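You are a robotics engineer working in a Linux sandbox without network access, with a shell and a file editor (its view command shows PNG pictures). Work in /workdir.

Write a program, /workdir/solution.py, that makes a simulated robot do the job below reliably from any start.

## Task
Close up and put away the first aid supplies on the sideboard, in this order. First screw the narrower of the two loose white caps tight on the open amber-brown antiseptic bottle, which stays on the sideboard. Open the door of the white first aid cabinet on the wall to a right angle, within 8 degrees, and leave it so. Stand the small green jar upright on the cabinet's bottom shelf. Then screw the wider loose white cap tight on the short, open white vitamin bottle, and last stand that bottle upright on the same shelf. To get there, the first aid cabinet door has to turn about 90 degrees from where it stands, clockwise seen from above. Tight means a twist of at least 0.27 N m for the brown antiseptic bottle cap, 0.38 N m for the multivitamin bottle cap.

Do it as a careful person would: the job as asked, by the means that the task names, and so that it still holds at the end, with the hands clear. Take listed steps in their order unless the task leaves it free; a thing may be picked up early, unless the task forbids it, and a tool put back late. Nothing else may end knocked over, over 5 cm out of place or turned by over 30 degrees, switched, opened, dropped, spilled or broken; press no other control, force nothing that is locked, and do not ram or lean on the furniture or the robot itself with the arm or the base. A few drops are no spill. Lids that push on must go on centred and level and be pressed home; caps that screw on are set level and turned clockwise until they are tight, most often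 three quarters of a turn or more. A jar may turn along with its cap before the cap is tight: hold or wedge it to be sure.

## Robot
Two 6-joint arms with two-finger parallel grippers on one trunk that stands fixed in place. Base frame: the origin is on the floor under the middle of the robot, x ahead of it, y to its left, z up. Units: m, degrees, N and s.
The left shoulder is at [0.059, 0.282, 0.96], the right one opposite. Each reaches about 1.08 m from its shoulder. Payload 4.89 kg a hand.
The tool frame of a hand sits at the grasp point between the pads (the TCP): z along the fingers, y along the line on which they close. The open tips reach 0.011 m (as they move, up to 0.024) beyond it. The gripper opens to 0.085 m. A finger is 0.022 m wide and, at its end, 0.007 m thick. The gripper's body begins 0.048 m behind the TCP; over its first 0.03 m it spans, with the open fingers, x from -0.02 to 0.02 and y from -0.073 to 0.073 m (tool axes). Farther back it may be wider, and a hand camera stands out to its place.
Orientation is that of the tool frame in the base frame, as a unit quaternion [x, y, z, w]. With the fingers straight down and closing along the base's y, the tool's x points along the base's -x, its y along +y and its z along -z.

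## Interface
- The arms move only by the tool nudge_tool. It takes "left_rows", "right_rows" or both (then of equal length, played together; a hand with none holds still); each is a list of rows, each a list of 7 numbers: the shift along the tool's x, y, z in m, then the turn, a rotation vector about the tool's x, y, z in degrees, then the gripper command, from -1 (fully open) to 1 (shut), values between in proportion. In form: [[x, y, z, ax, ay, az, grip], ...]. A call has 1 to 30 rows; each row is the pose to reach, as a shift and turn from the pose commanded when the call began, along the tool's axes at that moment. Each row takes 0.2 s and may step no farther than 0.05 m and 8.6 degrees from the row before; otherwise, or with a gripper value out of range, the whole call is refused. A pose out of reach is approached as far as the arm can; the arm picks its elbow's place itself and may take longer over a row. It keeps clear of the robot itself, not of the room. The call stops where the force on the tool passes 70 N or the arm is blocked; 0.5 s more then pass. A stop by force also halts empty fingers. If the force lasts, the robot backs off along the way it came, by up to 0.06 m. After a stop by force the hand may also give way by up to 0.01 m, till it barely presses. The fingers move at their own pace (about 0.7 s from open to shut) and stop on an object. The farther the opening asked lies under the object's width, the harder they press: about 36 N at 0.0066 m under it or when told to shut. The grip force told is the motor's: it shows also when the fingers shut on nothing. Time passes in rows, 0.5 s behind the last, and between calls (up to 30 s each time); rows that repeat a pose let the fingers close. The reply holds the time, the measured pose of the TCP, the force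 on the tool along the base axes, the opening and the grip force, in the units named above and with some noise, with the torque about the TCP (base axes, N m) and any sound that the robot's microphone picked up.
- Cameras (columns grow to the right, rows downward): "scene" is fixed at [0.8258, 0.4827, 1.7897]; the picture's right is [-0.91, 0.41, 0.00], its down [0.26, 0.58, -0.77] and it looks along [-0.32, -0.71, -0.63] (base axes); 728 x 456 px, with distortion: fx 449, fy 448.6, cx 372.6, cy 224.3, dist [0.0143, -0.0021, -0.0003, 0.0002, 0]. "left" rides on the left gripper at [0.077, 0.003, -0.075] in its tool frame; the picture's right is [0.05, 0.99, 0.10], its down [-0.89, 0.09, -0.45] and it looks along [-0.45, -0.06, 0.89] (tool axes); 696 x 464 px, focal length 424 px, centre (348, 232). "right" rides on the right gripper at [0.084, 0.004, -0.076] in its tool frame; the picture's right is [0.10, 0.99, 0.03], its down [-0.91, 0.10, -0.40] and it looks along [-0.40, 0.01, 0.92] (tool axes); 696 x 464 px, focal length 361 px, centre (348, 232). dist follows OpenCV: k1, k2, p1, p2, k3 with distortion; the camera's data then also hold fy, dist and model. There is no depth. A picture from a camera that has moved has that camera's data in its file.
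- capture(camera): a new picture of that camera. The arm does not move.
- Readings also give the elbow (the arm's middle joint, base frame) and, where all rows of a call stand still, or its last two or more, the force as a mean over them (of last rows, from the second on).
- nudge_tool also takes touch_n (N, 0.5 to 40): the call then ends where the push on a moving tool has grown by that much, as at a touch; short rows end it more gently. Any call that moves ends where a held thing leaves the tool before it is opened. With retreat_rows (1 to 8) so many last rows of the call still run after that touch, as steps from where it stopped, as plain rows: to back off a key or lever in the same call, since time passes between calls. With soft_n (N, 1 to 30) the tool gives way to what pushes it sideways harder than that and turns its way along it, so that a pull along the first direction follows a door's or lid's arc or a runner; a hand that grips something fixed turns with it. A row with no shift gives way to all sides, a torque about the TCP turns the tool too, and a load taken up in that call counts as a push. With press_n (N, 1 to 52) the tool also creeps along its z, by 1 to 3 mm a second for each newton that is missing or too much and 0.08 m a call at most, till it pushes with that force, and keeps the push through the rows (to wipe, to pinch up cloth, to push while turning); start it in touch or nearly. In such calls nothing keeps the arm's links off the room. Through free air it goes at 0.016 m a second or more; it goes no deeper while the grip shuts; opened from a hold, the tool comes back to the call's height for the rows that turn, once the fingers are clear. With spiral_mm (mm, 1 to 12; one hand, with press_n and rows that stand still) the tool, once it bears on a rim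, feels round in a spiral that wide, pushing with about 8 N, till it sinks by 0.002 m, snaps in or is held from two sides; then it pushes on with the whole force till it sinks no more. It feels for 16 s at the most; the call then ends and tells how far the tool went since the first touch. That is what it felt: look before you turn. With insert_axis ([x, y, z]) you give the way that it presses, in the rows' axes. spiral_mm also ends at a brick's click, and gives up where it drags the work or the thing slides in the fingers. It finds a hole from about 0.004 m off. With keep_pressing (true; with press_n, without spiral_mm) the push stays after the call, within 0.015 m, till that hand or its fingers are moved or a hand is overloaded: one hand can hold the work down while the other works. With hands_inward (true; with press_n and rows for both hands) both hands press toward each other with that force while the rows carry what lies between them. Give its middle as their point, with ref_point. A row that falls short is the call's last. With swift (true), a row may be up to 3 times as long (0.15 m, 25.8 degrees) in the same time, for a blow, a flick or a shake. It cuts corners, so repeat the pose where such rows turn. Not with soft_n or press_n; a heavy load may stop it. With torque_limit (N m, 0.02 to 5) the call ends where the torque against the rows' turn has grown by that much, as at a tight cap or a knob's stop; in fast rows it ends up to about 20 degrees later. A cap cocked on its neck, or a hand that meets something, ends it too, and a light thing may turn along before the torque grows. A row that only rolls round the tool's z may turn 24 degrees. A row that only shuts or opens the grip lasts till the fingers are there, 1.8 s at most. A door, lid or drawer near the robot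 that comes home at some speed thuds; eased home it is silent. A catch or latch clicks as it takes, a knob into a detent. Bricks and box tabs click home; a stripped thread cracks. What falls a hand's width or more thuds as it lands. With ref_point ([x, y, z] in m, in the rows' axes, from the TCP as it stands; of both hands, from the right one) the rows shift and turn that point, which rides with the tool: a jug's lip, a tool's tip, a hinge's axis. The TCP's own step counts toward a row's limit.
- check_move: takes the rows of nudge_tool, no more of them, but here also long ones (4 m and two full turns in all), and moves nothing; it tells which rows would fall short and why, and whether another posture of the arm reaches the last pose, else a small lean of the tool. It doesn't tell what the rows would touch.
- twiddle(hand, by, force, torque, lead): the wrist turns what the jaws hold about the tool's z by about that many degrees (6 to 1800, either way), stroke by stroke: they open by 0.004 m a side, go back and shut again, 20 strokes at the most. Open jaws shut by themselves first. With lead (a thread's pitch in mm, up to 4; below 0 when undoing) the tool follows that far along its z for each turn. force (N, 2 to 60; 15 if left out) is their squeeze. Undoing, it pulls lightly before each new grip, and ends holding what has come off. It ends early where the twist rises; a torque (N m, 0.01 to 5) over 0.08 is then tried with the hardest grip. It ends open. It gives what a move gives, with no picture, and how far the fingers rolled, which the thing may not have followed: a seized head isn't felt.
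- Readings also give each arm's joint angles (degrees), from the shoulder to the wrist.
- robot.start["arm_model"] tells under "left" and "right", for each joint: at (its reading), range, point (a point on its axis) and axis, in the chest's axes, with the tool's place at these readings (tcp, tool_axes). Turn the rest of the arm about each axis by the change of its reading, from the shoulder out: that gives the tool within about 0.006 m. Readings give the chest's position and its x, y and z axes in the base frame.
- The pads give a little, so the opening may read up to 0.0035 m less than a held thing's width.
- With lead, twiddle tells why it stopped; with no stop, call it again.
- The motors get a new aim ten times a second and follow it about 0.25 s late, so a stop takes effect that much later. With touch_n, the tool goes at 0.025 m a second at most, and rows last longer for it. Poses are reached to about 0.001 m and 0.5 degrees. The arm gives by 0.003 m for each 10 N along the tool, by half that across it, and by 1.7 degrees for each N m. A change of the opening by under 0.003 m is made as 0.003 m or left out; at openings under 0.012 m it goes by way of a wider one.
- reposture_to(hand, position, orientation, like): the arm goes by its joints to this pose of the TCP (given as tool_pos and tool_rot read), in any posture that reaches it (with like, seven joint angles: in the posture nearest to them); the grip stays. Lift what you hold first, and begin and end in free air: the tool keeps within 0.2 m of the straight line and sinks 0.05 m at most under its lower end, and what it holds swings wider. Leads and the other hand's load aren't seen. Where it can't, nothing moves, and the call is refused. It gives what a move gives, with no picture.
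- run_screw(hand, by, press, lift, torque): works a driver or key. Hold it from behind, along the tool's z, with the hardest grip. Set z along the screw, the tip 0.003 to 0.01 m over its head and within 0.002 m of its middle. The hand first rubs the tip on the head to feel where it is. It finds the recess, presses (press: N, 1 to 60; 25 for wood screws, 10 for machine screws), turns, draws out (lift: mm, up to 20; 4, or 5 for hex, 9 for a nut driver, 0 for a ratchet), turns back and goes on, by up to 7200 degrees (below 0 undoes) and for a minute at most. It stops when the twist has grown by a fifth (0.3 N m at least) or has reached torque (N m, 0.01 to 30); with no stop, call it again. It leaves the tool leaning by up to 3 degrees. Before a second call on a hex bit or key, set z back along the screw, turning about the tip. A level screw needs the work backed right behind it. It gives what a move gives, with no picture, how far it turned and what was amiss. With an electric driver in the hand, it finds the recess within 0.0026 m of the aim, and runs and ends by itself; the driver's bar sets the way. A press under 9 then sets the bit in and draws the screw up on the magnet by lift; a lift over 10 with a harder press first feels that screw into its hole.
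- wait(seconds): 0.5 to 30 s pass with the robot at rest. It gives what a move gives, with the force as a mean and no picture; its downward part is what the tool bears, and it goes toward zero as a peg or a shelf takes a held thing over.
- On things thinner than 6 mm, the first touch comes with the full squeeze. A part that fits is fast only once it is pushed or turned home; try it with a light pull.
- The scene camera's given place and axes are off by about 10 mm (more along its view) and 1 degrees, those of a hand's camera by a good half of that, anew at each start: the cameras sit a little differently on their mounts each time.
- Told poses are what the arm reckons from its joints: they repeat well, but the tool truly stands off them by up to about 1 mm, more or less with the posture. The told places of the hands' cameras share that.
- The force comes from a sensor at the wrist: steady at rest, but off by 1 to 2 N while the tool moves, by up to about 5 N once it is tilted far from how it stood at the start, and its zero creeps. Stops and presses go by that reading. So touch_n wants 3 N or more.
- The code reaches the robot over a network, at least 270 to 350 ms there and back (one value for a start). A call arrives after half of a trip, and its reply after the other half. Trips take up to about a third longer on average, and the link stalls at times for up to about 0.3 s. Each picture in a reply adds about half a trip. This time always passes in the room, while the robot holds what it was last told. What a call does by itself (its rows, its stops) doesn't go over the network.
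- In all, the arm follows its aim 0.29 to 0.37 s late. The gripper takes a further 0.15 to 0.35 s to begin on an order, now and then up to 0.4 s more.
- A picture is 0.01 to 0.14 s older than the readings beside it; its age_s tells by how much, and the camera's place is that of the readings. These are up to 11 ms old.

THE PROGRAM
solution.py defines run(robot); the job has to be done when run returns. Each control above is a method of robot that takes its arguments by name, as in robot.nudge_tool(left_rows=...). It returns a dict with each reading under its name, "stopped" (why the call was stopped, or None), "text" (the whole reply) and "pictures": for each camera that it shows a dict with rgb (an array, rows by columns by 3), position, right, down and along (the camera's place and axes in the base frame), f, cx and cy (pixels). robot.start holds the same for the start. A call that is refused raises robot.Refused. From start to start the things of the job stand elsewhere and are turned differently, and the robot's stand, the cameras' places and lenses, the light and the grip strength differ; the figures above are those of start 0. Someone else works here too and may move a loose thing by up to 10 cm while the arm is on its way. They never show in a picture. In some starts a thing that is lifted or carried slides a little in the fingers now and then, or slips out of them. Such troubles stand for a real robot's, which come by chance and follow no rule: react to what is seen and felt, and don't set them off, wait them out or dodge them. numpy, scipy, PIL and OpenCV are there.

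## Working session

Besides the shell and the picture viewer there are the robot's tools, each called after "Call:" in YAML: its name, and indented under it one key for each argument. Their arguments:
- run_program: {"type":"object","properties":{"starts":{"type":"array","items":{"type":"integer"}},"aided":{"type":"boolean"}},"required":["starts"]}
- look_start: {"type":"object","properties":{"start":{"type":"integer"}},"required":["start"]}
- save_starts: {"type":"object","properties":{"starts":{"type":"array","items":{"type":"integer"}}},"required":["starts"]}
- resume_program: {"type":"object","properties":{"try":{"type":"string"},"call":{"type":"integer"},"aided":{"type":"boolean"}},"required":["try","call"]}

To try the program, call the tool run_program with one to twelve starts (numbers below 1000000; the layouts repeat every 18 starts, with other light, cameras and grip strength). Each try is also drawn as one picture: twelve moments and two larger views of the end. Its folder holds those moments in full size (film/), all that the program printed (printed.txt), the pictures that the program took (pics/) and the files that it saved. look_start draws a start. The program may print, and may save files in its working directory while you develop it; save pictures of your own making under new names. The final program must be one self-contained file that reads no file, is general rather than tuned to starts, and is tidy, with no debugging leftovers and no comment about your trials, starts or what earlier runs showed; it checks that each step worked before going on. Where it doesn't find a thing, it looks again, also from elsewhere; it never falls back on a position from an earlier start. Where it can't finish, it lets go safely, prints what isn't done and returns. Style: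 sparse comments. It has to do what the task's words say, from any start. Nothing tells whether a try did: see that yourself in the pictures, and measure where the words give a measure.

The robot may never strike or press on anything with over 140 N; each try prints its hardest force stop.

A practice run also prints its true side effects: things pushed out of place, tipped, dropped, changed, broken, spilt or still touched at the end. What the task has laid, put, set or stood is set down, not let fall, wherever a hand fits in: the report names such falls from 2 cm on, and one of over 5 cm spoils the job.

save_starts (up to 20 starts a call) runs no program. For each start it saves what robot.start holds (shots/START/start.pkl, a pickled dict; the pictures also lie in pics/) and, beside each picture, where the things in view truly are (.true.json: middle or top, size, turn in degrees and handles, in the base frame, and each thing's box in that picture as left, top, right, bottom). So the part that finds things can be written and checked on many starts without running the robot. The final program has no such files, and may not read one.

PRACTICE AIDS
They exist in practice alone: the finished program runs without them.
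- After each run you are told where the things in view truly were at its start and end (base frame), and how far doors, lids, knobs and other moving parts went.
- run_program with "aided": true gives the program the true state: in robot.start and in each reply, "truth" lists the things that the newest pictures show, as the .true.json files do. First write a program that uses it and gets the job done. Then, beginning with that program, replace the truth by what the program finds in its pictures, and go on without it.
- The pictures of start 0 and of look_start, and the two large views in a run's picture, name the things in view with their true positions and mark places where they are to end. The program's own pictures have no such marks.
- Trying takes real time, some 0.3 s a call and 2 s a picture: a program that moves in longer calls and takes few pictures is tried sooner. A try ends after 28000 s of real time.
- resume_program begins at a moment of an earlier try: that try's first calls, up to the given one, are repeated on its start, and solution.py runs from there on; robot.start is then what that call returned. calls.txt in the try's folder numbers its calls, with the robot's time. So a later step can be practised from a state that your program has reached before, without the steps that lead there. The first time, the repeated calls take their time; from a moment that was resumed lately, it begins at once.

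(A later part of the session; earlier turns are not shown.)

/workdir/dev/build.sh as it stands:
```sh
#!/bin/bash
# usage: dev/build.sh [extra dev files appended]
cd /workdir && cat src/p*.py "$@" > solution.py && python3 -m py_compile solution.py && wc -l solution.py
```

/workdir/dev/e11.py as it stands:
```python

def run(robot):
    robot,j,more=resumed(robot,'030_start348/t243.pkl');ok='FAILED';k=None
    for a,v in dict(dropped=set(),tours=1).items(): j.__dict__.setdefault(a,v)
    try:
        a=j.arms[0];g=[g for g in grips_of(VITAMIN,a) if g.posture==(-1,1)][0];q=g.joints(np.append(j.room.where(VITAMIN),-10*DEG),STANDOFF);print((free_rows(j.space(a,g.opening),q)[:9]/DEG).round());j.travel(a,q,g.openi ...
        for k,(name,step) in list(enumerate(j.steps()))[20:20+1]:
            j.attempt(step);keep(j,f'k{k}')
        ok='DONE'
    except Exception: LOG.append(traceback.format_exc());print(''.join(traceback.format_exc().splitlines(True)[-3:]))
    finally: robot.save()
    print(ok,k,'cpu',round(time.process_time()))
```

```bash
cd /workdir && cat src/p1_geometry.py
```

```text
"""Cap two bottles, open the wall cabinet and stand the supplies on its bottom shelf.

All work is done in a room frame found from the pictures: origin at the back right corner of the
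sideboard's top, x into the wall, y to the left, z up. Units are metres and radians. A pose is a
4 x 4 matrix, and most helpers take whole batches of poses or points.
"""
import itertools
from contextlib import contextmanager, suppress
from dataclasses import dataclass, field, replace
from functools import cached_property, lru_cache

import cv2
import numpy as np
from scipy import ndimage
from scipy.optimize import least_squares
from scipy.spatial.distance import cdist
from scipy.spatial.transform import Rotation

DEG = np.pi / 180
AHEAD, LEFT, UP = np.eye(3)
RANDOM = np.random.default_rng(0)

TABLE_DEPTH, TABLE_LENGTH, USUAL_TABLE_HEIGHT = 0.418, 1.4, 0.8

# Cabinet sizes; places are counted from the lower end of the hinge.
DOOR_WIDTH, DOOR_HEIGHT, DOOR_THICKNESS, CABINET_DEPTH = 0.358, 0.456, 0.016, 0.147
KNOB, KNOB_RADIUS = np.array([-0.0255, -0.3128, 0.1825]), 0.016
LETTERING = np.array([0.0, -0.159, 0.329])
PANEL, SHELF_TOP, SHELF_ROOM = 0.012, 0.010, 0.138

UPPER_ARM, FOREARM, WRIST_SIDE, WRIST_LINK, TOOL_LENGTH = 0.425, 0.392, 0.134, 0.1, 0.242
JOINT_LOW = np.array([-170, -95, 2, -66, -170, -175]) * DEG
JOINT_HIGH = np.array([170, 112, 164, 273, 170, 175]) * DEG
JOINT_RESERVE = np.array([1.5, 2, 12, 2, 26, 6]) * DEG
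OPEN, NARROW = 0.085, 0.014
GUARD = 0.026  # the controller keeps this far from the other arm's links


class Trouble(Exception):
    """A step did not work out; it may work after a new look."""


class NoWay(Trouble):
    """No free way was found; the arm stands clear."""


@dataclass(frozen=True)
class Shape:
    """A round thing; its visible outline is given as (radius, height) from the foot upwards."""
    name: str
    radius: float
    height: float
    outline: tuple
    colour: str = "white"
    coloured_from: float = 0.0
    fallen_tilt: float = 90 * DEG
    mouth_shows: bool = False

    def radius_at(self, z):
        radii, heights = zip(*self.outline)
        return np.interp(z, heights, radii, left=0, right=0)

    @cached_property
    def fallen(self):
        """Its pose when it lies across the origin with its top towards x."""
        return small_pose([0, 0, self.radius, 0, self.fallen_tilt, 0]) @ make_pose(place=-0.45 * self.height * UP)


@dataclass(frozen=True)
class Thread:
    """A cap for a bottle: the height at which it starts to bite and the twist that it needs."""
    cap: Shape
    bottle: Shape
    seat: float
    twist: float

    @cached_property
    def closed(self):
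        home = self.seat - 1.1 * PITCH
        outline = [ring for ring in self.bottle.outline if ring[1] < home] + [(self.bottle.radius_at(home), home - 0.0002)]
        outline += [(radius, home + z) for radius, z in self.cap.outline]
        return replace(self.bottle, height=home + self.cap.height, outline=tuple(outline), mouth_shows=False)


BROWN = Shape("antiseptic bottle", 0.025, 0.132,
              ((0.022, 0), (0.0253, 0.005), (0.0252, 0.085), (0.0228, 0.099), (0.0172, 0.108),
               (0.011, 0.1165), (0.0108, 0.132)), "amber", 0.075)
VITAMIN = Shape("vitamin bottle", 0.026, 0.096,
                ((0.0233, 0), (0.0265, 0.005), (0.0266, 0.06), (0.024, 0.069), (0.0192, 0.078),
                 (0.0192, 0.088)), "pale", mouth_shows=True)
JAR = Shape("green jar", 0.0215, 0.054,
            ((0.0188, 0), (0.0212, 0.0035), (0.021, 0.024), (0.016, 0.036), (0.018, 0.04),
             (0.0176, 0.0535)), "green", fallen_tilt=96 * DEG)
NARROW_CAP = Shape("narrow cap", 0.015, 0.016, ((0.015, 0), (0.0152, 0.016)))
WIDE_CAP = Shape("wide cap", 0.022, 0.018, ((0.022, 0), (0.0215, 0.016), (0.0205, 0.018)))
BROWN_THREAD, VITAMIN_THREAD = Thread(NARROW_CAP, BROWN, 0.123, 0.27), Thread(WIDE_CAP, VITAMIN, 0.0845, 0.38)
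PITCH = 0.003


# ---------------------------------------------------------------- geometry

def unit(v):
    return v / np.maximum(np.linalg.norm(v, axis=-1, keepdims=True), 1e-12)


def vector(x, y, z):
    return np.stack(np.broadcast_arrays(x, y, z), -1).astype(float)


def make_pose(rotation=np.eye(3), place=np.zeros(3)):
    pose = np.zeros(np.broadcast_shapes(np.shape(rotation)[:-2], np.shape(place)[:-1]) + (4, 4))
    pose[..., :3, :3], pose[..., :3, 3], pose[..., 3, 3] = rotation, place, 1
    return pose


def yaw_pose(yaw, place=np.zeros(3)):
    c, s = np.cos(yaw), np.sin(yaw)
    return make_pose(np.stack([vector(c, s, 0), vector(-s, c, 0), vector(0 * c, 0, 1)], -1), place)


def small_pose(twist):
    return make_pose(Rotation.from_rotvec(twist[3:]).as_matrix(), twist[:3])


def shifted(pose, by):
    return make_pose(pose[..., :3, :3], pose[..., :3, 3] + by)


def apply(pose, points):
    return np.einsum("...ij,...j->...i", pose[..., :3, :3], points) + pose[..., :3, 3]


def grid(*axes):
    return np.stack(np.meshgrid(*axes, indexing="ij"), -1).reshape(-1, len(axes))


def circle(radius, height, count):
    turn = np.arange(count) * 2 * np.pi / count
    return vector(radius * np.cos(turn), radius * np.sin(turn), height)


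def box_distance(points, low, high):
    over = [np.maximum(low[k] - points[..., k], points[..., k] - high[k]) for k in range(3)]
    outside = np.sqrt(sum(np.maximum(o, 0) ** 2 for o in over))
    return outside + np.minimum(np.maximum.reduce(over), 0)


def post_distance(points, foot, radius, height):
    out = np.hypot(points[..., 0] - foot[0], points[..., 1] - foot[1]) - radius
    over = np.abs(points[..., 2] - foot[2] - height / 2) - height / 2
    return np.hypot(np.maximum(out, 0), np.maximum(over, 0)) + np.minimum(np.maximum(out, over), 0)


# ---------------------------------------------------------------- arm model

def tip_reach(width):
    """How far the fingertips stand beyond the TCP at this opening."""
    return np.sqrt(0.0572 ** 2 - (width / 2 - 0.005) ** 2) - 0.033


def hand_balls(width):
    """Balls (x, y, z, radius) in the tool frame that cover the gripper and its camera."""
    tip, half = tip_reach(width), width / 2
    balls = [(0, 0, z, 0.04) for z in (-0.2, -0.17, -0.14, -0.115)]
    balls += [(0.08, 0, -0.099, 0.02), (0.052, 0, -0.113, 0.012), (0, 0, -0.076, 0.028)]
    for s in (-1, 1):
        knuckle = np.array([0, s * (half + 0.019), tip - 0.05, 0.015])
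        root = np.array([0, s * 0.056, 2 * tip - 0.11, 0.016])
        balls += [*np.linspace(knuckle, root, 3), (0, s * 0.022, -0.078, 0.026),
                  (0, s * (half + 0.009), tip - 0.044, 0.014),
                  (0, s * (half / 2 + 0.011), tip / 2 - 0.062, 0.02)]
        balls += [(-0.043, s * 0.007, z, 0.0125) for z in (-0.094, -0.112)]
        for x in (-1, 1):
            balls += [(x * 0.008, s * (half + 0.004), tip - 0.0035, 0.004),
                      (x * 0.005, s * (half + 0.007), tip - 0.013, 0.0075),
                      (x * 0.005, s * (half + 0.007), tip - 0.027, 0.0075)]
    return np.array(balls)


# Balls over the links: (share of the upper arm, of the forearm, inward, along the wrist, radius).
UPPER_BALLS = ([(0, 0, 0, 0, 0.078), (0, 0, 0.07, 0, 0.066), (0, 0, 0.145, 0, 0.074), (1, 0, 0.176, 0, 0.066),
                (1, 0, 0.13, 0, 0.068), (1, 0, 0.08, 0, 0.064), (1, 0, 0.03, 0, 0.058)]
               + [(t, 0, 0.138, 0, 0.056) for t in np.linspace(0.13, 0.87, 8)])
FOREARM_BALLS = [(1, t, 0.007, 0, 0.042) for t in np.linspace(0.03, 0.9, 11)]
WRIST_BALLS = [(1, 1, -0.012, 0, 0.048), (1, 1, 0.035, 0, 0.045), (1, 1, 0.085, 0, 0.045),
               (1, 1, WRIST_SIDE, -0.016, 0.049), (1, 1, WRIST_SIDE, 0.025, 0.045),
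               (1, 1, WRIST_SIDE, 0.062, 0.045)]
LINK_BALLS = np.array(UPPER_BALLS + FOREARM_BALLS + WRIST_BALLS)
WRIST_END_BALLS = np.array([(0, 0, -0.258, 0.049), (0, 0, -0.228, 0.044)])
LOAD_RING = 8  # a held thing is covered by rings of so many balls


@lru_cache(64)
def tool_balls(width):
    return np.vstack([WRIST_END_BALLS, hand_balls(width)])


class Arm:
    """Kinematics and last known state of one arm."""

    def __init__(self, name, base):
        self.name, self.side = name, 1 if name == "left" else -1
        self.base_on_robot = self.base = make_pose(place=base)
        self.joints = self.pose = self.aim = self.force = self.torque = self.rest = None
        self.width = self.opening = OPEN

    def plane(self, q1):
        """Forward and outward directions of the plane in which the arm bends."""
        heading = np.arctan2(self.base[1, 0], self.base[0, 0]) - self.side * q1
        c, s = np.cos(heading), np.sin(heading)
        return vector(c, s, 0), self.side * vector(-s, c, 0)

    def chain(self, joints):
        forward, outward = self.plane(joints[..., 0])
        _, q2, q3, q4, q5, q6 = np.moveaxis(joints, -1, 0)[..., None]
        upper = UPPER_ARM * (np.sin(q2) * forward + np.cos(q2) * UP)
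        fore = FOREARM * (np.sin(q2 + q3) * forward + np.cos(q2 + q3) * UP)
        dip = q2 + q3 - q4
        wrist = np.cos(dip) * forward - np.sin(dip) * UP
        z = -np.cos(q5) * outward - np.sin(q5) * (np.sin(dip) * forward + np.cos(dip) * UP)
        x = -wrist * np.cos(q6) + self.side * np.cross(z, wrist) * np.sin(q6)
        tcp = (self.base[:3, 3] + upper + fore - WRIST_SIDE * outward + WRIST_LINK * wrist
               + TOOL_LENGTH * z)
        links = np.stack([upper, fore, -outward, wrist], -2)
        return links, make_pose(np.stack([x, np.cross(z, x), z], -1), tcp)

    def forward(self, joints):
        return self.chain(joints)[1]

    def inverse(self, pose, posture):
        """Joints for a posture (signs of wrist and shoulder); NaN where out of reach."""
        flip, shoulder = posture
        z = pose[..., :3, 2]
        centre = pose[..., :3, 3] - TOOL_LENGTH * z - self.base[:3, 3]
        local = centre @ self.base[:3, :3]
        with np.errstate(invalid="ignore"):
            skew = np.arcsin(WRIST_SIDE / np.hypot(local[..., 0], local[..., 1]))
            q1 = (-self.side * np.arctan2(local[..., 1], local[..., 0])
                  - np.where(shoulder > 0, skew, np.pi - skew))
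            forward, outward = self.plane(q1)
            q5 = flip * np.arccos(np.clip(-np.sum(z * outward, -1), -1, 1))
            dip = np.arctan2(-flip * np.sum(z * forward, -1), -flip * z[..., 2])
            out = np.sum(centre * forward, -1) - WRIST_LINK * np.cos(dip)
            high = centre[..., 2] + WRIST_LINK * np.sin(dip)
            q3 = np.arccos((out ** 2 + high ** 2 - UPPER_ARM ** 2 - FOREARM ** 2)
                           / (2 * UPPER_ARM * FOREARM))
        q2 = np.arctan2(out, high) - np.arctan2(FOREARM * np.sin(q3),
                                                UPPER_ARM + FOREARM * np.cos(q3))
        wrist = np.cos(dip)[..., None] * forward - np.sin(dip)[..., None] * UP
        x = pose[..., :3, 0]
        q6 = np.arctan2(self.side * np.sum(np.cross(z, wrist) * x, -1), -np.sum(wrist * x, -1))
        middle = (JOINT_LOW + JOINT_HIGH) / 2
        joints = np.stack([q1, q2, q3, q2 + q3 - dip, q5, q6], -1)
        joints = (joints - middle + np.pi) % (2 * np.pi) - np.pi + middle
        usable = within_limits(joints) & (np.abs(posture_measures(joints)) > 1).all(-1)
        return np.where(usable[..., None], joints, np.nan)

    def balls(self, joints, on_tool):
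        """Centres and radii of the balls over the links, then of those on the tool."""
        links, tool = self.chain(joints)
        moved = on_tool[:, :3] @ np.swapaxes(tool[..., :3, :3], -1, -2) + tool[..., None, :3, 3]
        centres = np.concatenate([self.base[:3, 3] + LINK_BALLS[:, :4] @ links, moved], -2)
        return centres, np.concatenate([LINK_BALLS[:, 4], on_tool[:, 3]])


def within_limits(joints):
    return ((joints > JOINT_LOW + JOINT_RESERVE) & (joints < JOINT_HIGH - JOINT_RESERVE)).all(-1)


def posture_measures(joints):
    """Signed distances from the wrist and shoulder singularities; under 1 is too near."""
    _, q2, q3, q4, q5, _ = np.moveaxis(joints, -1, 0)
    out = UPPER_ARM * np.sin(q2) + FOREARM * np.sin(q2 + q3) + WRIST_LINK * np.cos(q2 + q3 - q4)
    return np.stack([q5 / (12 * DEG), out / 0.06], -1)


def posture_of(joints):
    return tuple(np.sign(posture_measures(joints)))


# ---------------------------------------------------------------- room model

CELL = 0.004
FIELD_CORNER = np.array([-0.5, -0.08, 0.0])
FIELD_CELLS = (126, 251, 76)
TALLEST_CLUTTER = 0.24


def distance_field(filled):
    return (ndimage.distance_transform_edt(~filled).astype(np.float32) - 0.5) * CELL


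@dataclass(frozen=True)
class Room:
    """What is known of the surroundings. Whatever has not been seen yet counts as blocked."""
    robot: np.ndarray
    hinge: np.ndarray = None
    door: float = 0.0
    clutter: np.ndarray = None
    things: dict = field(default_factory=dict)
    shelf_boxes: tuple = ()

    def where(self, shape):
        if shape not in self.things:
            raise Trouble(f"the {shape.name} is not to be seen")
        return self.things[shape]

    def without(self, *shapes):
        return replace(self, things={s: p for s, p in self.things.items() if s not in shapes})

    def with_thing(self, shape, foot):
        return replace(self, things={**self.things, shape: np.asarray(foot, float)})

    @cached_property
    def boxes(self):
        seen_to = 0 if self.clutter is None else FIELD_CORNER[1] + CELL * FIELD_CELLS[1] - 0.06
        boxes = [((0, -9, -9), (9, 9, 9)),
                 ((-TABLE_DEPTH - 0.025, 0, -9), (0, TABLE_LENGTH, -0.06)),
                 ((-TABLE_DEPTH, seen_to, 0), (0, TABLE_LENGTH, TALLEST_CLUTTER))]
        if self.hinge is None:
            return boxes + [((-0.2, -9, TALLEST_CLUTTER), (0, 9, 9))]
        front, wide, high = DOOR_THICKNESS, DOOR_WIDTH + 0.002, DOOR_HEIGHT + 0.002
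        carcass = [((front, -wide, -0.002), (1, 0.002, SHELF_TOP)),
                   ((front, -wide, SHELF_TOP + SHELF_ROOM), (1, 0.002, high)),
                   ((front, -wide, 0), (1, PANEL - wide, high)),
                   ((front, -2 * PANEL, 0), (1, 0.002, high)), *self.shelf_boxes]
        return boxes + [(self.hinge + low, self.hinge + top) for low, top in carcass]

    def door_distance(self, points, angle, knob=True):
        local = apply(yaw_pose(angle), points - self.hinge)
        gap = box_distance(local, (0, -DOOR_WIDTH, 0), (DOOR_THICKNESS, 0, DOOR_HEIGHT))
        return np.minimum(gap, np.linalg.norm(local - KNOB, axis=-1) - 0.018) if knob else gap

    def door_balls(self):
        centres = grid([DOOR_THICKNESS / 2], np.linspace(0.01 - DOOR_WIDTH, 0, 16), np.linspace(0.01, 0.25, 11))
        return apply(yaw_pose(-self.door, self.hinge), centres), np.full(len(centres), 0.018)

    def loose_distance(self, points):
        gaps = [post_distance(points, foot, shape.radius, shape.height + 0.004)
                for shape, foot in self.things.items()]
        if self.clutter is not None:
            index = (points - FIELD_CORNER) / CELL
            inside = np.clip(index, 0, np.array(FIELD_CELLS) - 1)
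            near = self.clutter[tuple(np.moveaxis(np.rint(inside).astype(int), -1, 0))]
            gaps.append(near + 0.7 * CELL * np.abs(index - inside).max(-1))
        return np.minimum.reduce(gaps + [np.ones(points.shape[:-1])])

    def fixed_distance(self, points):
        return np.minimum.reduce([box_distance(points, *box) for box in self.boxes])

    def trunk_distance(self, points):
        local = apply(np.linalg.inv(self.robot), points)
        return np.minimum.reduce([box_distance(local, (-0.15, -0.57, 0), (0.15, 0.57, 0.8)),
                                  post_distance(local, (-0.1, 0, 0.8), 0.04, 0.75),
                                  box_distance(local, (-0.13, -0.11, 1.45), (0.05, 0.11, 1.64))])


@dataclass(frozen=True)
class Space:
    """The room as one arm meets it.

    `low` is for hands whose grip keeps them off the sideboard; a load may tilt as far as `lean`.
    """
    arm: Arm
    room: Room
    width: float
    other: tuple
    load: np.ndarray = None
    low: bool = False
    lean: float = np.pi

    def clearance(self, joints, door=None):
        """Least gap for each row of joints, -1 for NaN. With door angles, the knob is held."""
        gaps = np.full(joints.shape[:-1], -1.0)
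        valid = np.isfinite(joints).all(-1)
        angles = np.broadcast_to(self.room.door if door is None else door, valid.shape)[valid]
        joints = joints[valid]
        parts = [self.gaps(joints[k:k + 400], angles[k:k + 400, None], door is None)
                 for k in range(0, len(joints), 400)]
        gaps[valid] = np.concatenate(parts or [[]])
        return gaps

    def gaps(self, joints, door, knob):
        own = tool_balls(self.width)
        on_tool = own if self.load is None else np.vstack([own, self.load])
        centres, radii = self.arm.balls(joints, on_tool)
        gap = box_distance(centres, (-TABLE_DEPTH, 0, -9), (0, TABLE_LENGTH, 0))
        if self.low:
            lowest = np.full(len(on_tool), 0.003)
            lowest[:len(own)] = np.where(own[:, 2] > -0.02, 0.003, own[:, 3] + 0.002)
            gap[:, len(LINK_BALLS):] += gap[:, len(LINK_BALLS):] > lowest
        gap = np.minimum.reduce([gap, self.room.fixed_distance(centres), self.room.loose_distance(centres),
                                 self.room.trunk_distance(centres) - 0.006])
        if self.room.hinge is not None:
            gap = np.minimum(gap, self.room.door_distance(centres, door, knob))
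        gap[:, :len(LINK_BALLS)] -= 0.005
        if self.other is not None:
            near = box_distance(centres, self.other[0].min(0), self.other[0].max(0)) < 0.14 + radii
            hands = (np.nonzero(near)[1] >= len(LINK_BALLS))[:, None]
            apart = cdist(centres[near], self.other[0]) - self.other[1]
            apart[:, len(LINK_BALLS):] += GUARD * hands
            gap[near] = np.minimum(gap[near], apart.min(-1) - GUARD - 0.002)
        least = (gap - radii).min(-1)
        if self.load is not None:
            axis = unit(centres[:, -1] - centres[:, -1 - LOAD_RING])
            least = np.minimum(least, 0.3 * (self.lean - np.arccos(np.clip(axis[:, 2], -1, 1))))
        upper, fore = len(UPPER_BALLS), len(UPPER_BALLS) + len(FOREARM_BALLS)
        for a, b in ((slice(upper), slice(fore, None)), (slice(upper, fore), slice(len(LINK_BALLS) + 2, None))):
            square = ((centres[:, a] ** 2).sum(-1)[:, :, None] + (centres[:, b] ** 2).sum(-1)[:, None]
                      - 2 * centres[:, a] @ np.swapaxes(centres[:, b], 1, 2))
            apart = np.sqrt(np.abs(square)) - radii[a, None] - radii[b]
            least = np.minimum(least, 2 * (apart.min((1, 2)) - 0.02))
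        return least


# ---------------------------------------------------------------- path search

class Search:
    """Two-tree random search through any set of coordinates that can be turned into joints."""

    def __init__(self, space, low, high, scale, to_joints=np.asarray):
        self.space, self.to_joints = space, to_joints
        self.low, self.high, self.scale = np.array(low), np.array(high), np.array(scale)
        self.margin, self.ends, self.crossings = 0.0, [], None

    def length(self, path):
        return np.linalg.norm(np.diff(path, axis=0) * self.scale, axis=1).sum()

    def advance(self, a, b):
        """The farthest free state on the way from a to b, and whether that is b."""
        states = np.linspace(a, b, int(self.length([a, b]) / max(self.margin, 0.008)) + 3)
        joints = self.to_joints(states)
        margin = np.full(len(states), self.margin)
        for end, gap in self.ends:
            away = np.linalg.norm((states - end) * self.scale, axis=1)
            margin = np.minimum(margin, gap - 0.001 + 0.1 * np.maximum(away - 0.02, 0))
        step = np.abs(np.diff(joints, axis=0)).max(-1)
        measures = posture_measures(joints)
        singular = np.abs(measures[1:]) < 1
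        # A singularity is crossed only where the goal asks for it, and briskly.
        brisk = self.crossings & (np.abs(np.diff(measures, axis=0)) > 3 * step[:, None])
        free = (self.space.clearance(joints[1:]) >= margin[1:]) & (step < 0.3) & (brisk | ~singular).all(-1)
        stops = np.flatnonzero(np.logical_and.accumulate(free) & ~singular.any(-1)) + 1
        if len(stops) and stops[-1] == len(step):
            return b, True
        return states[stops[-2]] if len(stops) > 1 else a, False

    def grow(self, start, goal, tries):
        trees = [([start], [None]), ([goal], [None])]
        for turn in range(tries):
            target, tips = RANDOM.uniform(self.low, self.high), []
            for states, parents in (trees[turn % 2], trees[1 - turn % 2]):
                near = np.argmin(np.linalg.norm((np.array(states) - target) * self.scale, axis=1))
                if not tips:
                    moved = RANDOM.random(len(start)) < RANDOM.choice([0.5, 1])
                    target = states[near] + (target - states[near]) * moved * RANDOM.uniform(0.2, 0.8)
                target, arrived = self.advance(states[near], target)
                if self.length([states[near], target]) < 0.005 and not (arrived and tips):
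                    break
                states.append(target)
                parents.append(near)
                tips.append(arrived)
            if tips[1:] == [True]:
                return branch(*trees[0])[::-1] + branch(*trees[1])[1:]
        return None

    def shorten(self, path):
        for _ in range(60):
            if len(path) < 3:
                break
            i, j = sorted(RANDOM.choice(len(path) - 1, 2, replace=False))
            a = path[i] + (path[i + 1] - path[i]) * RANDOM.random()
            b = path[j] + (path[j + 1] - path[j]) * RANDOM.random()
            if (self.length([a, b]) < 0.95 * self.length([a, *path[i + 1:j + 1], b])
                    and (np.abs(posture_measures(self.to_joints(a))) > 1).all() and self.advance(a, b)[1]):
                path = path[:i + 1] + [a, b] + path[j + 1:]
        short, i = [path[0]], 0
        while i < len(path) - 1:
            i = next((j for j in range(len(path) - 1, i + 1, -1) if self.advance(path[i], path[j])[1]), i + 1)
            short.append(path[i])
        return short

    def path(self, start, goal, margins, tries=400, choice=3):
        """Corner states of a free path that keeps the first of the margins it can; else None."""
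        ends = self.to_joints(np.array([start, goal]))
        gaps, measures = self.space.clearance(ends), posture_measures(ends)
        if gaps[0] < -0.02 or gaps[1] < -0.002:
            return None
        self.ends = list(zip((start, goal), gaps))
        self.crossings = measures[0] * np.sign(measures[1]) < 1
        for self.margin in margins:
            if self.advance(start, goal)[1]:
                return [start, goal]
            found = []
            while len(found) < choice and (path := self.grow(start, goal, tries)):
                found.append(self.shorten(path))
            if found:
                return min(found, key=self.length)
        return None


def branch(states, parents):
    path, k = [], len(states) - 1
    while k is not None:
        path.append(states[k])
        k = parents[k]
    return path


def joint_path(space, start, goal, quick=False):
    search = Search(space, JOINT_LOW + JOINT_RESERVE, JOINT_HIGH - JOINT_RESERVE,
                    (0.7, 0.7, 0.5, 0.28, 0.26, 0.1))
    return search.path(start, goal, (0.014,), 300, 1) if quick else search.path(start, goal, (0.035, 0.027, 0.02, 0.012, 0.01))
```

```bash
cd /workdir && cat src/p5_motion.py; cat dev/lib.py dev/mk.sh; sed -n 38,48p runs/044_start427/calls.txt | cut -c1-150
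```

```text
# ---------------------------------------------------------------- robot control

class Driver:
    """Moves the arms and takes pictures, in terms of the room frame."""

    def __init__(self, robot):
        self.robot, start = robot, robot.start
        self.arms = [Arm(name, np.add(start["chest position"], start["arm_model"][name]["point"][0]))
                     for name in ("left", "right")]
        self.room = Room(np.eye(4))
        self.mounts, self.woods = {arm.name: np.eye(4) for arm in self.arms}, {}
        self.read(start)
        self.views = [self.as_view(arm, start["pictures"][arm.name]) for arm in self.arms]
        self.lenses = {arm.name: np.linalg.inv(arm.pose) @ view.pose
                       for arm, view in zip(self.arms, self.views)}
        for arm in self.arms:
            arm.aim = arm.pose

    def read(self, reply):
        for arm in self.arms:
            told = {key: np.array(reply[f"{arm.name}_{key}"], float)
                    for key in ("tool_pos", "tool_rot", "force", "torque", "width", "joint angles")}
            arm.pose = self.room.robot @ make_pose(Rotation.from_quat(told["tool_rot"]).as_matrix(),
                                                   told["tool_pos"])
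            arm.joints, arm.width = np.delete(told["joint angles"], 2) * DEG, float(told["width"])
            arm.force = self.room.robot[:3, :3] @ reply.get(f"{arm.name}_mean force", told["force"])
            arm.torque = self.room.robot[:3, :3] @ told["torque"]
        return reply

    def move_frame(self, origin):
        """Put the room frame at a pose that is given in the present room frame."""
        change = np.linalg.inv(origin)
        self.room = replace(self.room, robot=change @ self.room.robot)
        for arm in self.arms:
            arm.base, arm.pose, arm.aim = change @ arm.base, change @ arm.pose, change @ arm.aim
        for view in self.views:
            self.place(view)

    def other(self, arm):
        return self.arms[arm is self.arms[0]]

    def space(self, arm, width):
        other = self.other(arm)
        return Space(arm, self.room, width, other.balls(other.joints, tool_balls(round(other.width, 3))))

    def place(self, view):
        return view.place(self.room.robot, self.mounts[view.camera], self.woods.get(view.camera))

    def as_view(self, arm, picture, close_up=False):
        hiding = [arm] if close_up else self.arms
        centres, radii = zip(*(a.balls(a.joints, tool_balls(round(a.width, 3))) for a in hiding))
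        centres = apply(np.linalg.inv(self.room.robot), np.vstack(centres))
        return self.place(View(arm.name, picture, (centres, np.concatenate(radii))))

    def capture(self, arm, close_up=False):
        return self.as_view(arm, self.robot.capture(camera=arm.name)["pictures"][arm.name], close_up)

    def play(self, arm, poses, **options):
        """Send poses as rows. Tells whether a stop that the options ask for ended the move."""
        grip = float(np.clip(1 - 2 * arm.opening / OPEN, -1, 1))
        for part in np.array_split(np.array(poses), -(-len(poses) // 30)):
            steps = np.linalg.inv(arm.aim) @ part
            turns = Rotation.from_matrix(steps[:, :3, :3]).as_rotvec(degrees=True)
            rows = np.column_stack([steps[:, :3, 3], unwound(turns), np.full(len(part), grip)])
            reply = self.read(self.robot.nudge_tool(**{f"{arm.name}_rows": rows.tolist()}, **options))
            short = any("out of reach" in key for key in reply)
            arrived = np.allclose(arm.pose, part[-1], 0, (0.008, 0.008, 0.008, 0.0012))
            arm.aim = part[-1] if arrived and not reply["stopped"] else arm.pose
            if short:
                raise Trouble(f"the {arm.name} arm fell short of its aim")
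            if reply["stopped"] and not options:
                raise Trouble(reply["stopped"])
            if reply["stopped"]:
                return True
        return False

    def reposture(self, arm, joints):
        pose = np.linalg.inv(self.room.robot) @ arm.forward(joints)
        try:
            self.read(self.robot.reposture_to(
                hand=arm.name, position=pose[:3, 3].tolist(), like=np.insert(joints / DEG, 2, 0).tolist(),
                orientation=Rotation.from_matrix(pose[:3, :3]).as_quat().tolist()))
        except self.robot.Refused:
            return False
        arm.aim = arm.pose
        return True

    def set_opening(self, arm, opening):
        if opening != arm.opening:
            arm.opening = opening
            self.play(arm, [arm.aim])

    def follow(self, arm, joints, space=None, detours=3):
        """Go through rows of joints and come to rest; singularities are crossed by the joints.

        Where the arm takes another posture on the way, a new way is sought through `space`.
        """
        joints = np.vstack([joints, joints[-1], joints[-1]])
        singular = (np.abs(posture_measures(np.vstack([arm.joints, joints]))) < 0.95).any(-1)
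        for jump, run in itertools.groupby(zip(singular[:-1] | singular[1:], joints), lambda row: row[0]):
            run = np.array([row for _, row in run])
            done = self.reposture(arm, run[-1]) if jump else not self.play(arm, arm.forward(run))
            if not done or np.abs(arm.joints - run[-1]).max() > 16 * DEG:
                if space is None or not detours:
                    raise Trouble(f"the {arm.name} arm does not take the posture planned")
                if not done:
                    self.follow(arm, free_rows(space, elbow_room(space)), space, detours - 1)
                return self.follow(arm, free_rows(space, joints[-1]), space, detours - 1)
        arm.aim = arm.pose

    def travel(self, arm, joints, opening):
        """Take the empty hand to these joints by a free way."""
        space = self.space(arm, opening)
        rows = free_rows(space, joints)
        arm.opening = opening
        self.follow(arm, rows, space)

    def line(self, arm, *goals, **options):
        return self.play(arm, np.vstack([blend(a, b, eased(row_count(np.array([a, b]), 0.4)))
                                         for a, b in zip((arm.aim, *goals), goals)]), **options)

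    def back_off(self, arm, poses):
        """Go along a straight run of poses as far as the way is free."""
        gaps = self.space(arm, arm.opening).clearance(arm.inverse(poses, posture_of(arm.joints)))
        free = np.logical_and.accumulate(gaps[1:] > max(min(gaps[0], 0.008) - 0.004, -0.03))
        if free.any():
            self.line(arm, poses[free.sum()])

    def creep(self, arm, goal, **options):
        count = int(np.linalg.norm(goal[:3, 3] - arm.aim[:3, 3]) / 0.0015) + 1
        return self.play(arm, blend(arm.aim, goal, np.linspace(0, 1, count + 1)[1:]), **options)

    def viewpoints(self, arm, eye, target, top):
        """Joints that bring the camera near a place, facing a target; the best come first."""
        count = 2500
        spread = np.linspace(0, 1, count)[:, None] ** 2
        eyes = eye + spread * (RANDOM.normal(size=(count, 3)) * (0.12, 0.12, 0.05)
                               + 0.5 * RANDOM.random((count, 1)) * (arm.base[:3, 3] - eye) * (1, 1, 0))
        along = unit(target - eyes)
        right = unit(np.cross(along, top))
        roll = RANDOM.normal(size=count) * 0.9
        lens = make_pose(np.stack([right, np.cross(along, right), along], -1), eyes) @ yaw_pose(roll)
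        past_fingers = small_pose([0, 0, 0, -7 * DEG, 0, 0])
        joints = arm.inverse(lens @ past_fingers @ np.linalg.inv(self.lenses[arm.name]), posture_of(arm.joints))
        links = arm.balls(joints, WRIST_END_BALLS)[0] - eyes[:, None]
        in_picture = ramp(np.sum(unit(links) * along[:, None], -1).max(1), 0.7, 0.95)
        cost = (np.linalg.norm(eyes - eye, axis=1) + 0.04 * np.abs(roll) + 0.5 * in_picture
                + 0.01 * np.linalg.norm(joints - arm.joints, axis=1))
        free = self.space(arm, NARROW).clearance(joints) > 0.03
        if self.room.door:
            sight_lines = np.linspace(eyes, 0.2 * eyes + 0.8 * target, 20)
            free &= self.room.door_distance(sight_lines, self.room.door).min(0) > 0.02
        return joints[free][np.argsort(cost[free])]

    def look(self, arm, eye, target, top):
        """A picture from about that place, with its upper edge towards `top`; None if out of reach."""
        for joints in self.viewpoints(arm, np.array(eye), np.array(target), np.array(top))[:60:20]:
            with suppress(NoWay):
                self.travel(arm, joints, NARROW)
                return self.capture(arm)
        return None

    def park(self, arm):
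        if np.abs(arm.joints - arm.rest).max() > 8 * DEG:
            self.travel(arm, arm.rest, NARROW)


def unwound(turns):
    """Rotation vectors in degrees that run on smoothly past a half turn."""
    turns = turns.copy()
    for k in range(1, len(turns)):
        around = turns[k] - 360 * unit(turns[k])
        if np.linalg.norm(around - turns[k - 1]) < np.linalg.norm(turns[k] - turns[k - 1]):
            turns[k] = around
    return turns


def paced(arm, path, to_joints=np.asarray, pace=1.0):
    """Rows of joints along the corner states of a path, slowing down at each corner."""
    rows = []
    for a, b in zip(path, path[1:]):
        fine = to_joints(np.linspace(a, b, 30))
        if np.isnan(fine).any():
            raise Trouble(f"the way leaves the {arm.name} arm's reach")
        count = row_count(arm.forward(fine), pace, 29 * np.abs(np.diff(fine, axis=0)).max())
        rows.extend(to_joints(a + (b - a) * eased(count)[:, None]))
    return np.reshape(rows, (-1, 6))


def free_rows(space, goal):
    """Rows of joints along a free way to a goal, slower where the way is narrow."""
    path = joint_path(space, space.arm.joints, goal)
    if path is None:
        raise NoWay(f"the {space.arm.name} arm finds no free way")
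    legs, fastest = list(zip(path, path[1:])), 1 if space.load is None else 0.6
    gaps = [space.clearance(np.linspace(*leg, 20)[2:-2]).min() for leg in legs]
    return np.vstack([paced(space.arm, leg, pace=np.interp(gap, (0.018, 0.034), (0.5, fastest)))
                      for leg, gap in zip(legs, gaps)])


def elbow_room(space):
    """Joints near the present ones, and in the same posture, at which the arm stands freest."""
    tries = space.arm.joints + 0.35 * RANDOM.normal(size=(300, 6))
    usable = within_limits(tries) & (posture_measures(tries) * posture_of(space.arm.joints) > 1.5).all(-1)
    return tries[np.argmax(space.clearance(tries) + usable)]


def eased(count):
    speed = np.minimum(np.minimum(np.arange(count) + 1, np.arange(count)[::-1] + 0.4), 3)
    return np.cumsum(speed) / speed.sum()


def row_count(poses, pace, joint_sweep=0.0):
    steps = np.linalg.inv(poses[:-1]) @ poses[1:]
    way = len(steps) * np.linalg.norm(steps[:, :3, 3], axis=1).max()
    turn = len(steps) * Rotation.from_matrix(steps[:, :3, :3]).magnitude().max()
    return int(max(way / 0.04, max(turn, joint_sweep) / (7.5 * DEG)) / pace) + 4


def blend(a, b, shares):
    turn = Rotation.from_matrix(a[:3, :3].T @ b[:3, :3]).as_rotvec()
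    return make_pose(a[:3, :3] @ Rotation.from_rotvec(np.outer(shares, turn)).as_matrix(),
                     a[:3, 3] + np.outer(shares, b[:3, 3] - a[:3, 3]))


def resting_joints(arm, other, room):
    """A folded posture well away from the sideboard, the door's swing and the other arm's work."""
    joints = grid(np.arange(-150, 151, 10), [-45, -30], [70, 100], [0], [90], [0]) * DEG
    joints[:, 3] = joints[:, 1] + joints[:, 2]
    joints = joints[posture_measures(joints)[:, 1] > 1.5]
    centres, radii = arm.balls(joints, tool_balls(NARROW))
    lane = np.vstack([np.linspace(other.base[:3, 3], (-0.4, y, 0), 12) for y in (0, 0.45)])
    apart = np.minimum(np.linalg.norm(centres[..., None, :2] - lane[:, :2], axis=-1).min(-1) - 0.15,
                       box_distance(centres, (-0.52, -0.05, -9), (0, 0.55, 9))) - radii
    facing = arm.plane(joints[:, 0])[0] @ unit(((-0.2, 0.3, 0) - arm.base[:3, 3]) * (1, 1, 0))
    score = (np.minimum(apart, 0.2).mean(1) + np.minimum(apart[:, 3:].min(1), 0.15) + 0.01 * facing
             + 20 * np.minimum(Space(arm, room, NARROW, None).clearance(joints), 0.04))
    return joints[score.argmax()]
import sys,pickle,json,time,glob,os
sys.path.insert(0,'/workdir/dev')
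from mont import mont
for _f in sorted(glob.glob('/workdir/src/p*.py')): exec(compile(open(_f).read(),_f,'exec'))
np.set_printoptions(precision=4,suppress=True,linewidth=200)
def start(s): return pickle.load(open(f'/workdir/shots/{s}/start.pkl','rb'))
HINGE=np.array([-.147,.429,.322])
def true_frame(s):
    "pose of robot base in room frame"
    T={t['name']:t for t in json.load(open(f'/workdir/shots/{s%18}/pics/000_scene.true.json'))['things']}
    d=T['first aid cabinet door'];v=np.array(d['handles'][0])-d['pivot'];yaw=np.arctan2(v[1],v[0])+94.65*DEG
    W=yaw_pose(yaw,[*d['pivot'][:2],T['green balm jar']['foot_top_z'][0]])@make_pose(place=-HINGE*[1,1,0])
    return np.linalg.inv(W),T
def arms_for(F):
    A=[Arm('left',[.06,.42,.96]),Arm('right',[.06,-.42,.96])]
    for a in A: a.base=F@a.base_on_robot
    return A
NAMES={'brown antiseptic bottle':BROWN,'multivitamin bottle':VITAMIN,'green balm jar':JAR,'brown antiseptic bottle cap':NARROW_CAP,'multivitamin bottle cap':WIDE_CAP}
def survey_file(s): return f'/workdir/runs/{"012" if s==6 or s>8 else "010"}_start{s}/shots.pkl'
class Stub:
    def __init__(s,st): s.start=st
def load(f,cls=None):
    st,shots=pickle.load(open(f,'rb'))[:2];d=(cls or Driver)(Stub(st));d.move_frame(find_sideboard(d.views));d.truth={}
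    for p in shots:
        d.read(p['read']);d.views.append(d.as_view(d.arms[p['cam']=='right'],p));d.truth.update(p['truth'])
    d.shots=shots
    return d
def exact_frame(d):
    T=d.truth;x=T['first aid cabinet door'];v=np.array(x['handles'][0])-x['pivot'];yaw=np.arctan2(v[1],v[0])+(94.65+x['now'])*DEG
    return np.linalg.inv(yaw_pose(yaw,[*x['pivot'][:2],T['brown antiseptic bottle']['foot_top_z'][0]])@make_pose(place=-HINGE*[1,1,0]))
def survey(s,cls=None):
    d=load(survey_file(s),cls);m,R=pickle.load(open(f'/tmp/cal{s}.pkl','rb'));d.mounts=m;d.move_frame(d.room.robot@np.linalg.inv(R));d.views=d.views[2:]
    d.woods=wood_tones(d.views);[d.place(v) for v in d.views]
    d.true={NAMES[n]:apply(R,np.array(t['centre']))*[1,1,0] for n,t in d.truth.items() if n in NAMES}
    return d
def crop(v,pts,size=380,pad=14,gain=1.5,dots=True):
    px=v.project(pts);c=(px.min(0)+px.max(0))/2;h=np.ptp(px,axis=0).max()/2+pad;k=size/2/h
    M=np.array([[k,0,size/2-k*c[0]],[0,k,size/2-k*c[1]]]);im=cv2.warpAffine(np.clip(v.rgb*float(gain),0,255).astype(np.uint8),M,(size,size),flags=cv2.INTER_CUBIC)
    if dots:
        for p in px: cv2.circle(im,tuple(np.rint((M[:,:2]@p+M[:,2])*4).astype(int).tolist()),3,(255,0,255),-1,cv2.LINE_AA,2)
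    return im
def feet(s): F=pickle.load(open(f'/tmp/feet{s}.pkl','rb'));return {sh:F[sh.name] for sh in NAMES.values()}
def scene(s):
    F,T=true_frame(s);A=arms_for(F);things,f=pickle.load(open(f'/workdir/dev/maps/map{s}.pkl','rb'))
    f=np.unpackbits(f)[:np.prod(FIELD_CELLS)].reshape(FIELD_CELLS).astype(bool);f[:,:58]=0;f[:45,:160,4:]=0
    room=Room(F,HINGE,0.,distance_field(f),{sh:things[sh.name] for sh in NAMES.values()},(((.05,-.115,0),(.13,-.035,.12)),))
    for a,b in (A,A[::-1]): a.rest=resting_joints(a,b,Room(F))
    return A,room
def gs(g): 
    z=g.local[:3,2];return f"{g.arm.name[0]}{g.posture} p{round(np.arcsin(-z[2])/DEG)}{'+' if g.local[1,1]<0 else '-'}"
def ms(m): return 'NONE' if m is None else f"{gs(m.grip)} y{round(m.start[3]/DEG)}>{round(m.goal[3]/DEG)} {m.goal[:2].round(2)} d{np.linalg.norm((m.goal-m.start)[:2]):.2f} n{len(m.path)} z{max([p[2] for p in m.path]+[0]):.2f}"
exec(open('/workdir/dev/h.py').read().replace('def ms(','def ms2(').replace('def ps(','def ps2('))
def revive(path):
    j=Job.__new__(Job);j.arms=arms_for(np.eye(4));j.views=[];j.more=restore(j,'/workdir/runs/'+path);return j
def shots_of(j,run):
    out={}
    for p in pickle.load(open(f'/workdir/runs/{run}/shots.pkl','rb'))[1]:
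        j.read(p['read']);v=j.as_view(j.arms[p['cam']=='right'],p,'shape' in p or 'held' in p);v.p=p;v.tool=j.arms[p['cam']=='right'].pose;out[p['n']]=v
        v.true={n:apply(j.room.robot,np.array([*p['truth'][k]['centre'][:2],p['truth'][k]['foot_top_z'][0]])) for n,k in TRUE.items() if k in p['truth']}
    return out
def why(sp,q):
    if not np.isfinite(q).all(): return 'ik'
    own=tool_balls(sp.width);c,r=sp.arm.balls(q,own if sp.load is None else np.vstack([own,sp.load]));R=sp.room
    G={f'box{i}':box_distance(c,*b) for i,b in enumerate(R.boxes)};G.update(loose=R.loose_distance(c),trunk=R.trunk_distance(c)-.01,door=R.door_distance(c,R.door))
    if sp.other is not None: G['other']=(cdist(c,sp.other[0])-sp.other[1]).min(1)-GUARD
    k=min(G,key=lambda k:(G[k]-r).min());return f'{k}/b{(G[k]-r).argmin()}:{(G[k]-r).min()*1e3:.0f}'
#!/bin/bash
# usage: mk.sh RUN/state.pkl firststep laststep 'python prelude'
cat > /workdir/dev/e11.py <<F

def run(robot):
    robot,j,more=resumed(robot,'$1');ok='FAILED';k=None
    for a,v in dict(dropped=set(),tours=1).items(): j.__dict__.setdefault(a,v)
    try:
        $4
        for k,(name,step) in list(enumerate(j.steps()))[$2:$3+1]:
            j.attempt(step);keep(j,f'k{k}')
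        ok='DONE'
    except Exception: LOG.append(traceback.format_exc());print(''.join(traceback.format_exc().splitlines(True)[-3:]))
    finally: robot.save()
    print(ok,k,'cpu',round(time.process_time()))
F
/workdir/dev/build.sh dev/h.py dev/e11.py
38 147.8 s nudge_tool
39 149.4 s nudge_tool
40 152.4 s nudge_tool
41 154.1 s nudge_tool
42 155.4 s wait
43 157.0 s nudge_tool
44 159.6 s nudge_tool
45 161.2 s nudge_tool
46 163.8 s nudge_tool
47 166.8 s nudge_tool
48 173.8 s nudge_tool
```

```bash
cd /workdir && sed -n 1,110p src/p2_pictures.py
```

```text
# ---------------------------------------------------------------- pictures

class View:
    """A picture together with the pose of its camera in the room."""

    def __init__(self, camera, picture, robot_balls):
        self.camera, self.rgb, self.robot_balls = camera, np.asarray(picture["rgb"], np.uint8), robot_balls
        self.focal, self.centre = picture["f"], np.array([picture["cx"], picture["cy"]]) - 0.5
        axes = np.column_stack([picture[k] for k in ("right", "down", "along")])
        self.told = make_pose(Rotation.from_matrix(axes).as_matrix(), picture["position"])
        self.pose = self.wood = self.unmasked = None

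    def place(self, robot, mount, wood):
        """Set the camera's pose and its tones of the wood, and mask what the robot may hide."""
        self.pose, self.wood = robot @ self.told @ mount, wood
        self.unmasked = np.ones(self.rgb.shape[:2], np.float32)
        return self.mask(apply(robot, self.robot_balls[0]), self.robot_balls[1])

    def mask(self, centres, radii):
        turn = np.linspace(0, 2 * np.pi, 16)[:, None]
        for centre, radius in zip(centres, radii + 0.001):
            way = centre - self.eye
            if way @ self.pose[:3, 2] > 0.01 and np.linalg.norm(way) > 1.1 * radius:
                across = unit(np.cross(way, self.pose[:3, 0]))
                wide = radius / np.sqrt(1 - radius ** 2 / (way @ way))
                rim = centre + wide * (np.cos(turn) * across + np.sin(turn) * unit(np.cross(way, across)))
                cv2.fillPoly(self.unmasked, [np.clip(self.project(rim), -9999, 9999).astype(np.int32)], 0)
        return self

    @property
    def eye(self):
        return self.pose[:3, 3]

    def project(self, points):
        local = (points - self.eye) @ self.pose[:3, :3]
        return self.centre + self.focal * local[..., :2] / np.maximum(local[..., 2:], 1e-4)

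    def rays(self, pixels, pose=None):
        flat = (pixels - self.centre) / self.focal
        return unit(vector(flat[..., 0], flat[..., 1], 1)) @ (self.pose if pose is None else pose)[:3, :3].T

    def sees(self, pixels):
        return sample(self.unmasked, pixels) > 0.99

    @cached_property
    def tones(self):
        """Logarithms of brightness, of red over green and of blue over green."""
        r, g, b = cv2.split(np.log(cv2.GaussianBlur(self.rgb.astype(np.float32), (0, 0), 0.8) + 4))
        return cv2.merge([(r + g + b) / 3, r - g, b - g])

    @cached_property
    def colours(self):
        """How well each pixel fits each colour, judged against the wood to cancel the light."""
        light, red, blue = cv2.split(cv2.GaussianBlur(self.tones, (0, 0), 0.8) - self.wood)
        pale, warm = 1.7 * blue - 3.8 * red, red - blue
        green = ramp(-red - blue, 0.45, 0.8) * ramp(-red, 0.3, 0.45)
        grey = ramp(pale, 0.45, 0.75) * (1 - green)
        return {"wood": ramp(pale, 0.38, 0.24) * ramp(warm, 0.25, 0.18) * ramp(light, 0.55, 0.4), "green": green,
                "white": grey * ramp(light, -0.3, 0.4), "pale": grey * ramp(light, -0.9, -0.2),
                "amber": ramp(warm, 0.25, 0.42) * ramp(red, 0, 0.1)}

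    @cached_property
    def features(self):
        light = self.tones[..., 0] - cv2.GaussianBlur(self.tones[..., 0], (0, 0), 12)
        finder = cv2.SIFT_create(2500, contrastThreshold=0.012, enable_precise_upscale=True)
        points, looks = finder.detectAndCompute((128 + 127 * np.tanh(2.5 * light)).astype(np.uint8),
                                                self.unmasked.astype(np.uint8))
        if looks is None:
            return np.zeros((2, 2)), np.zeros((2, 128))
        return np.array([p.pt for p in points]), np.sqrt(looks / looks.sum(1, keepdims=True))


def sample(image, pixels):
    """Interpolated values of an image at any array of (column, row); zero outside."""
    flat = np.clip(np.nan_to_num(pixels), -9, 9999).reshape(-1, 2).astype(np.float32)
    padded = np.pad(flat, ((0, 1000 - len(flat) % 1000), (0, 0))).reshape(-1, 1000, 2)
    values = cv2.remap(image, padded, None, cv2.INTER_LINEAR)
    return values.reshape((-1,) + image.shape[2:])[:len(flat)].reshape(pixels.shape[:-1] + image.shape[2:])


def ramp(value, start, end):
    return np.clip((value - start) / (end - start), 0, 1)


def scan(score, best, *stages):
    """Best parameters on ever finer grids; each stage gives the spreads and the step."""
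    for spreads, step in stages:
        tries = best + grid(*[np.arange(-spread, spread + step / 2, step) for spread in spreads])
        best = tries[np.argmax(score(tries))]
    return best


def cross_rays(eye_a, rays_a, eye_b, rays_b):
    """Angle by which two rays miss each other, their depths, and their meeting point."""
    normal = np.cross(rays_a, rays_b)
    size = np.linalg.norm(normal, axis=-1) + 1e-9
    depth_a = np.sum(np.cross(eye_b - eye_a, rays_b) * normal, -1) / size ** 2
    depth_b = np.sum(np.cross(eye_b - eye_a, rays_a) * normal, -1) / size ** 2
    miss = normal @ (eye_b - eye_a) / size / (np.hypot(depth_a, depth_b) + 1e-9)
    middle = (eye_a + rays_a * depth_a[..., None] + eye_b + rays_b * depth_b[..., None]) / 2
    return miss, np.minimum(depth_a, depth_b), middle


def match(a, b):
    """Pixels at which two views show the same details."""
    (pixels_a, looks_a), (pixels_b, looks_b) = a.features, b.features
    unlike = 1 - looks_a @ looks_b.T
    partner = unlike.argmin(1)
```

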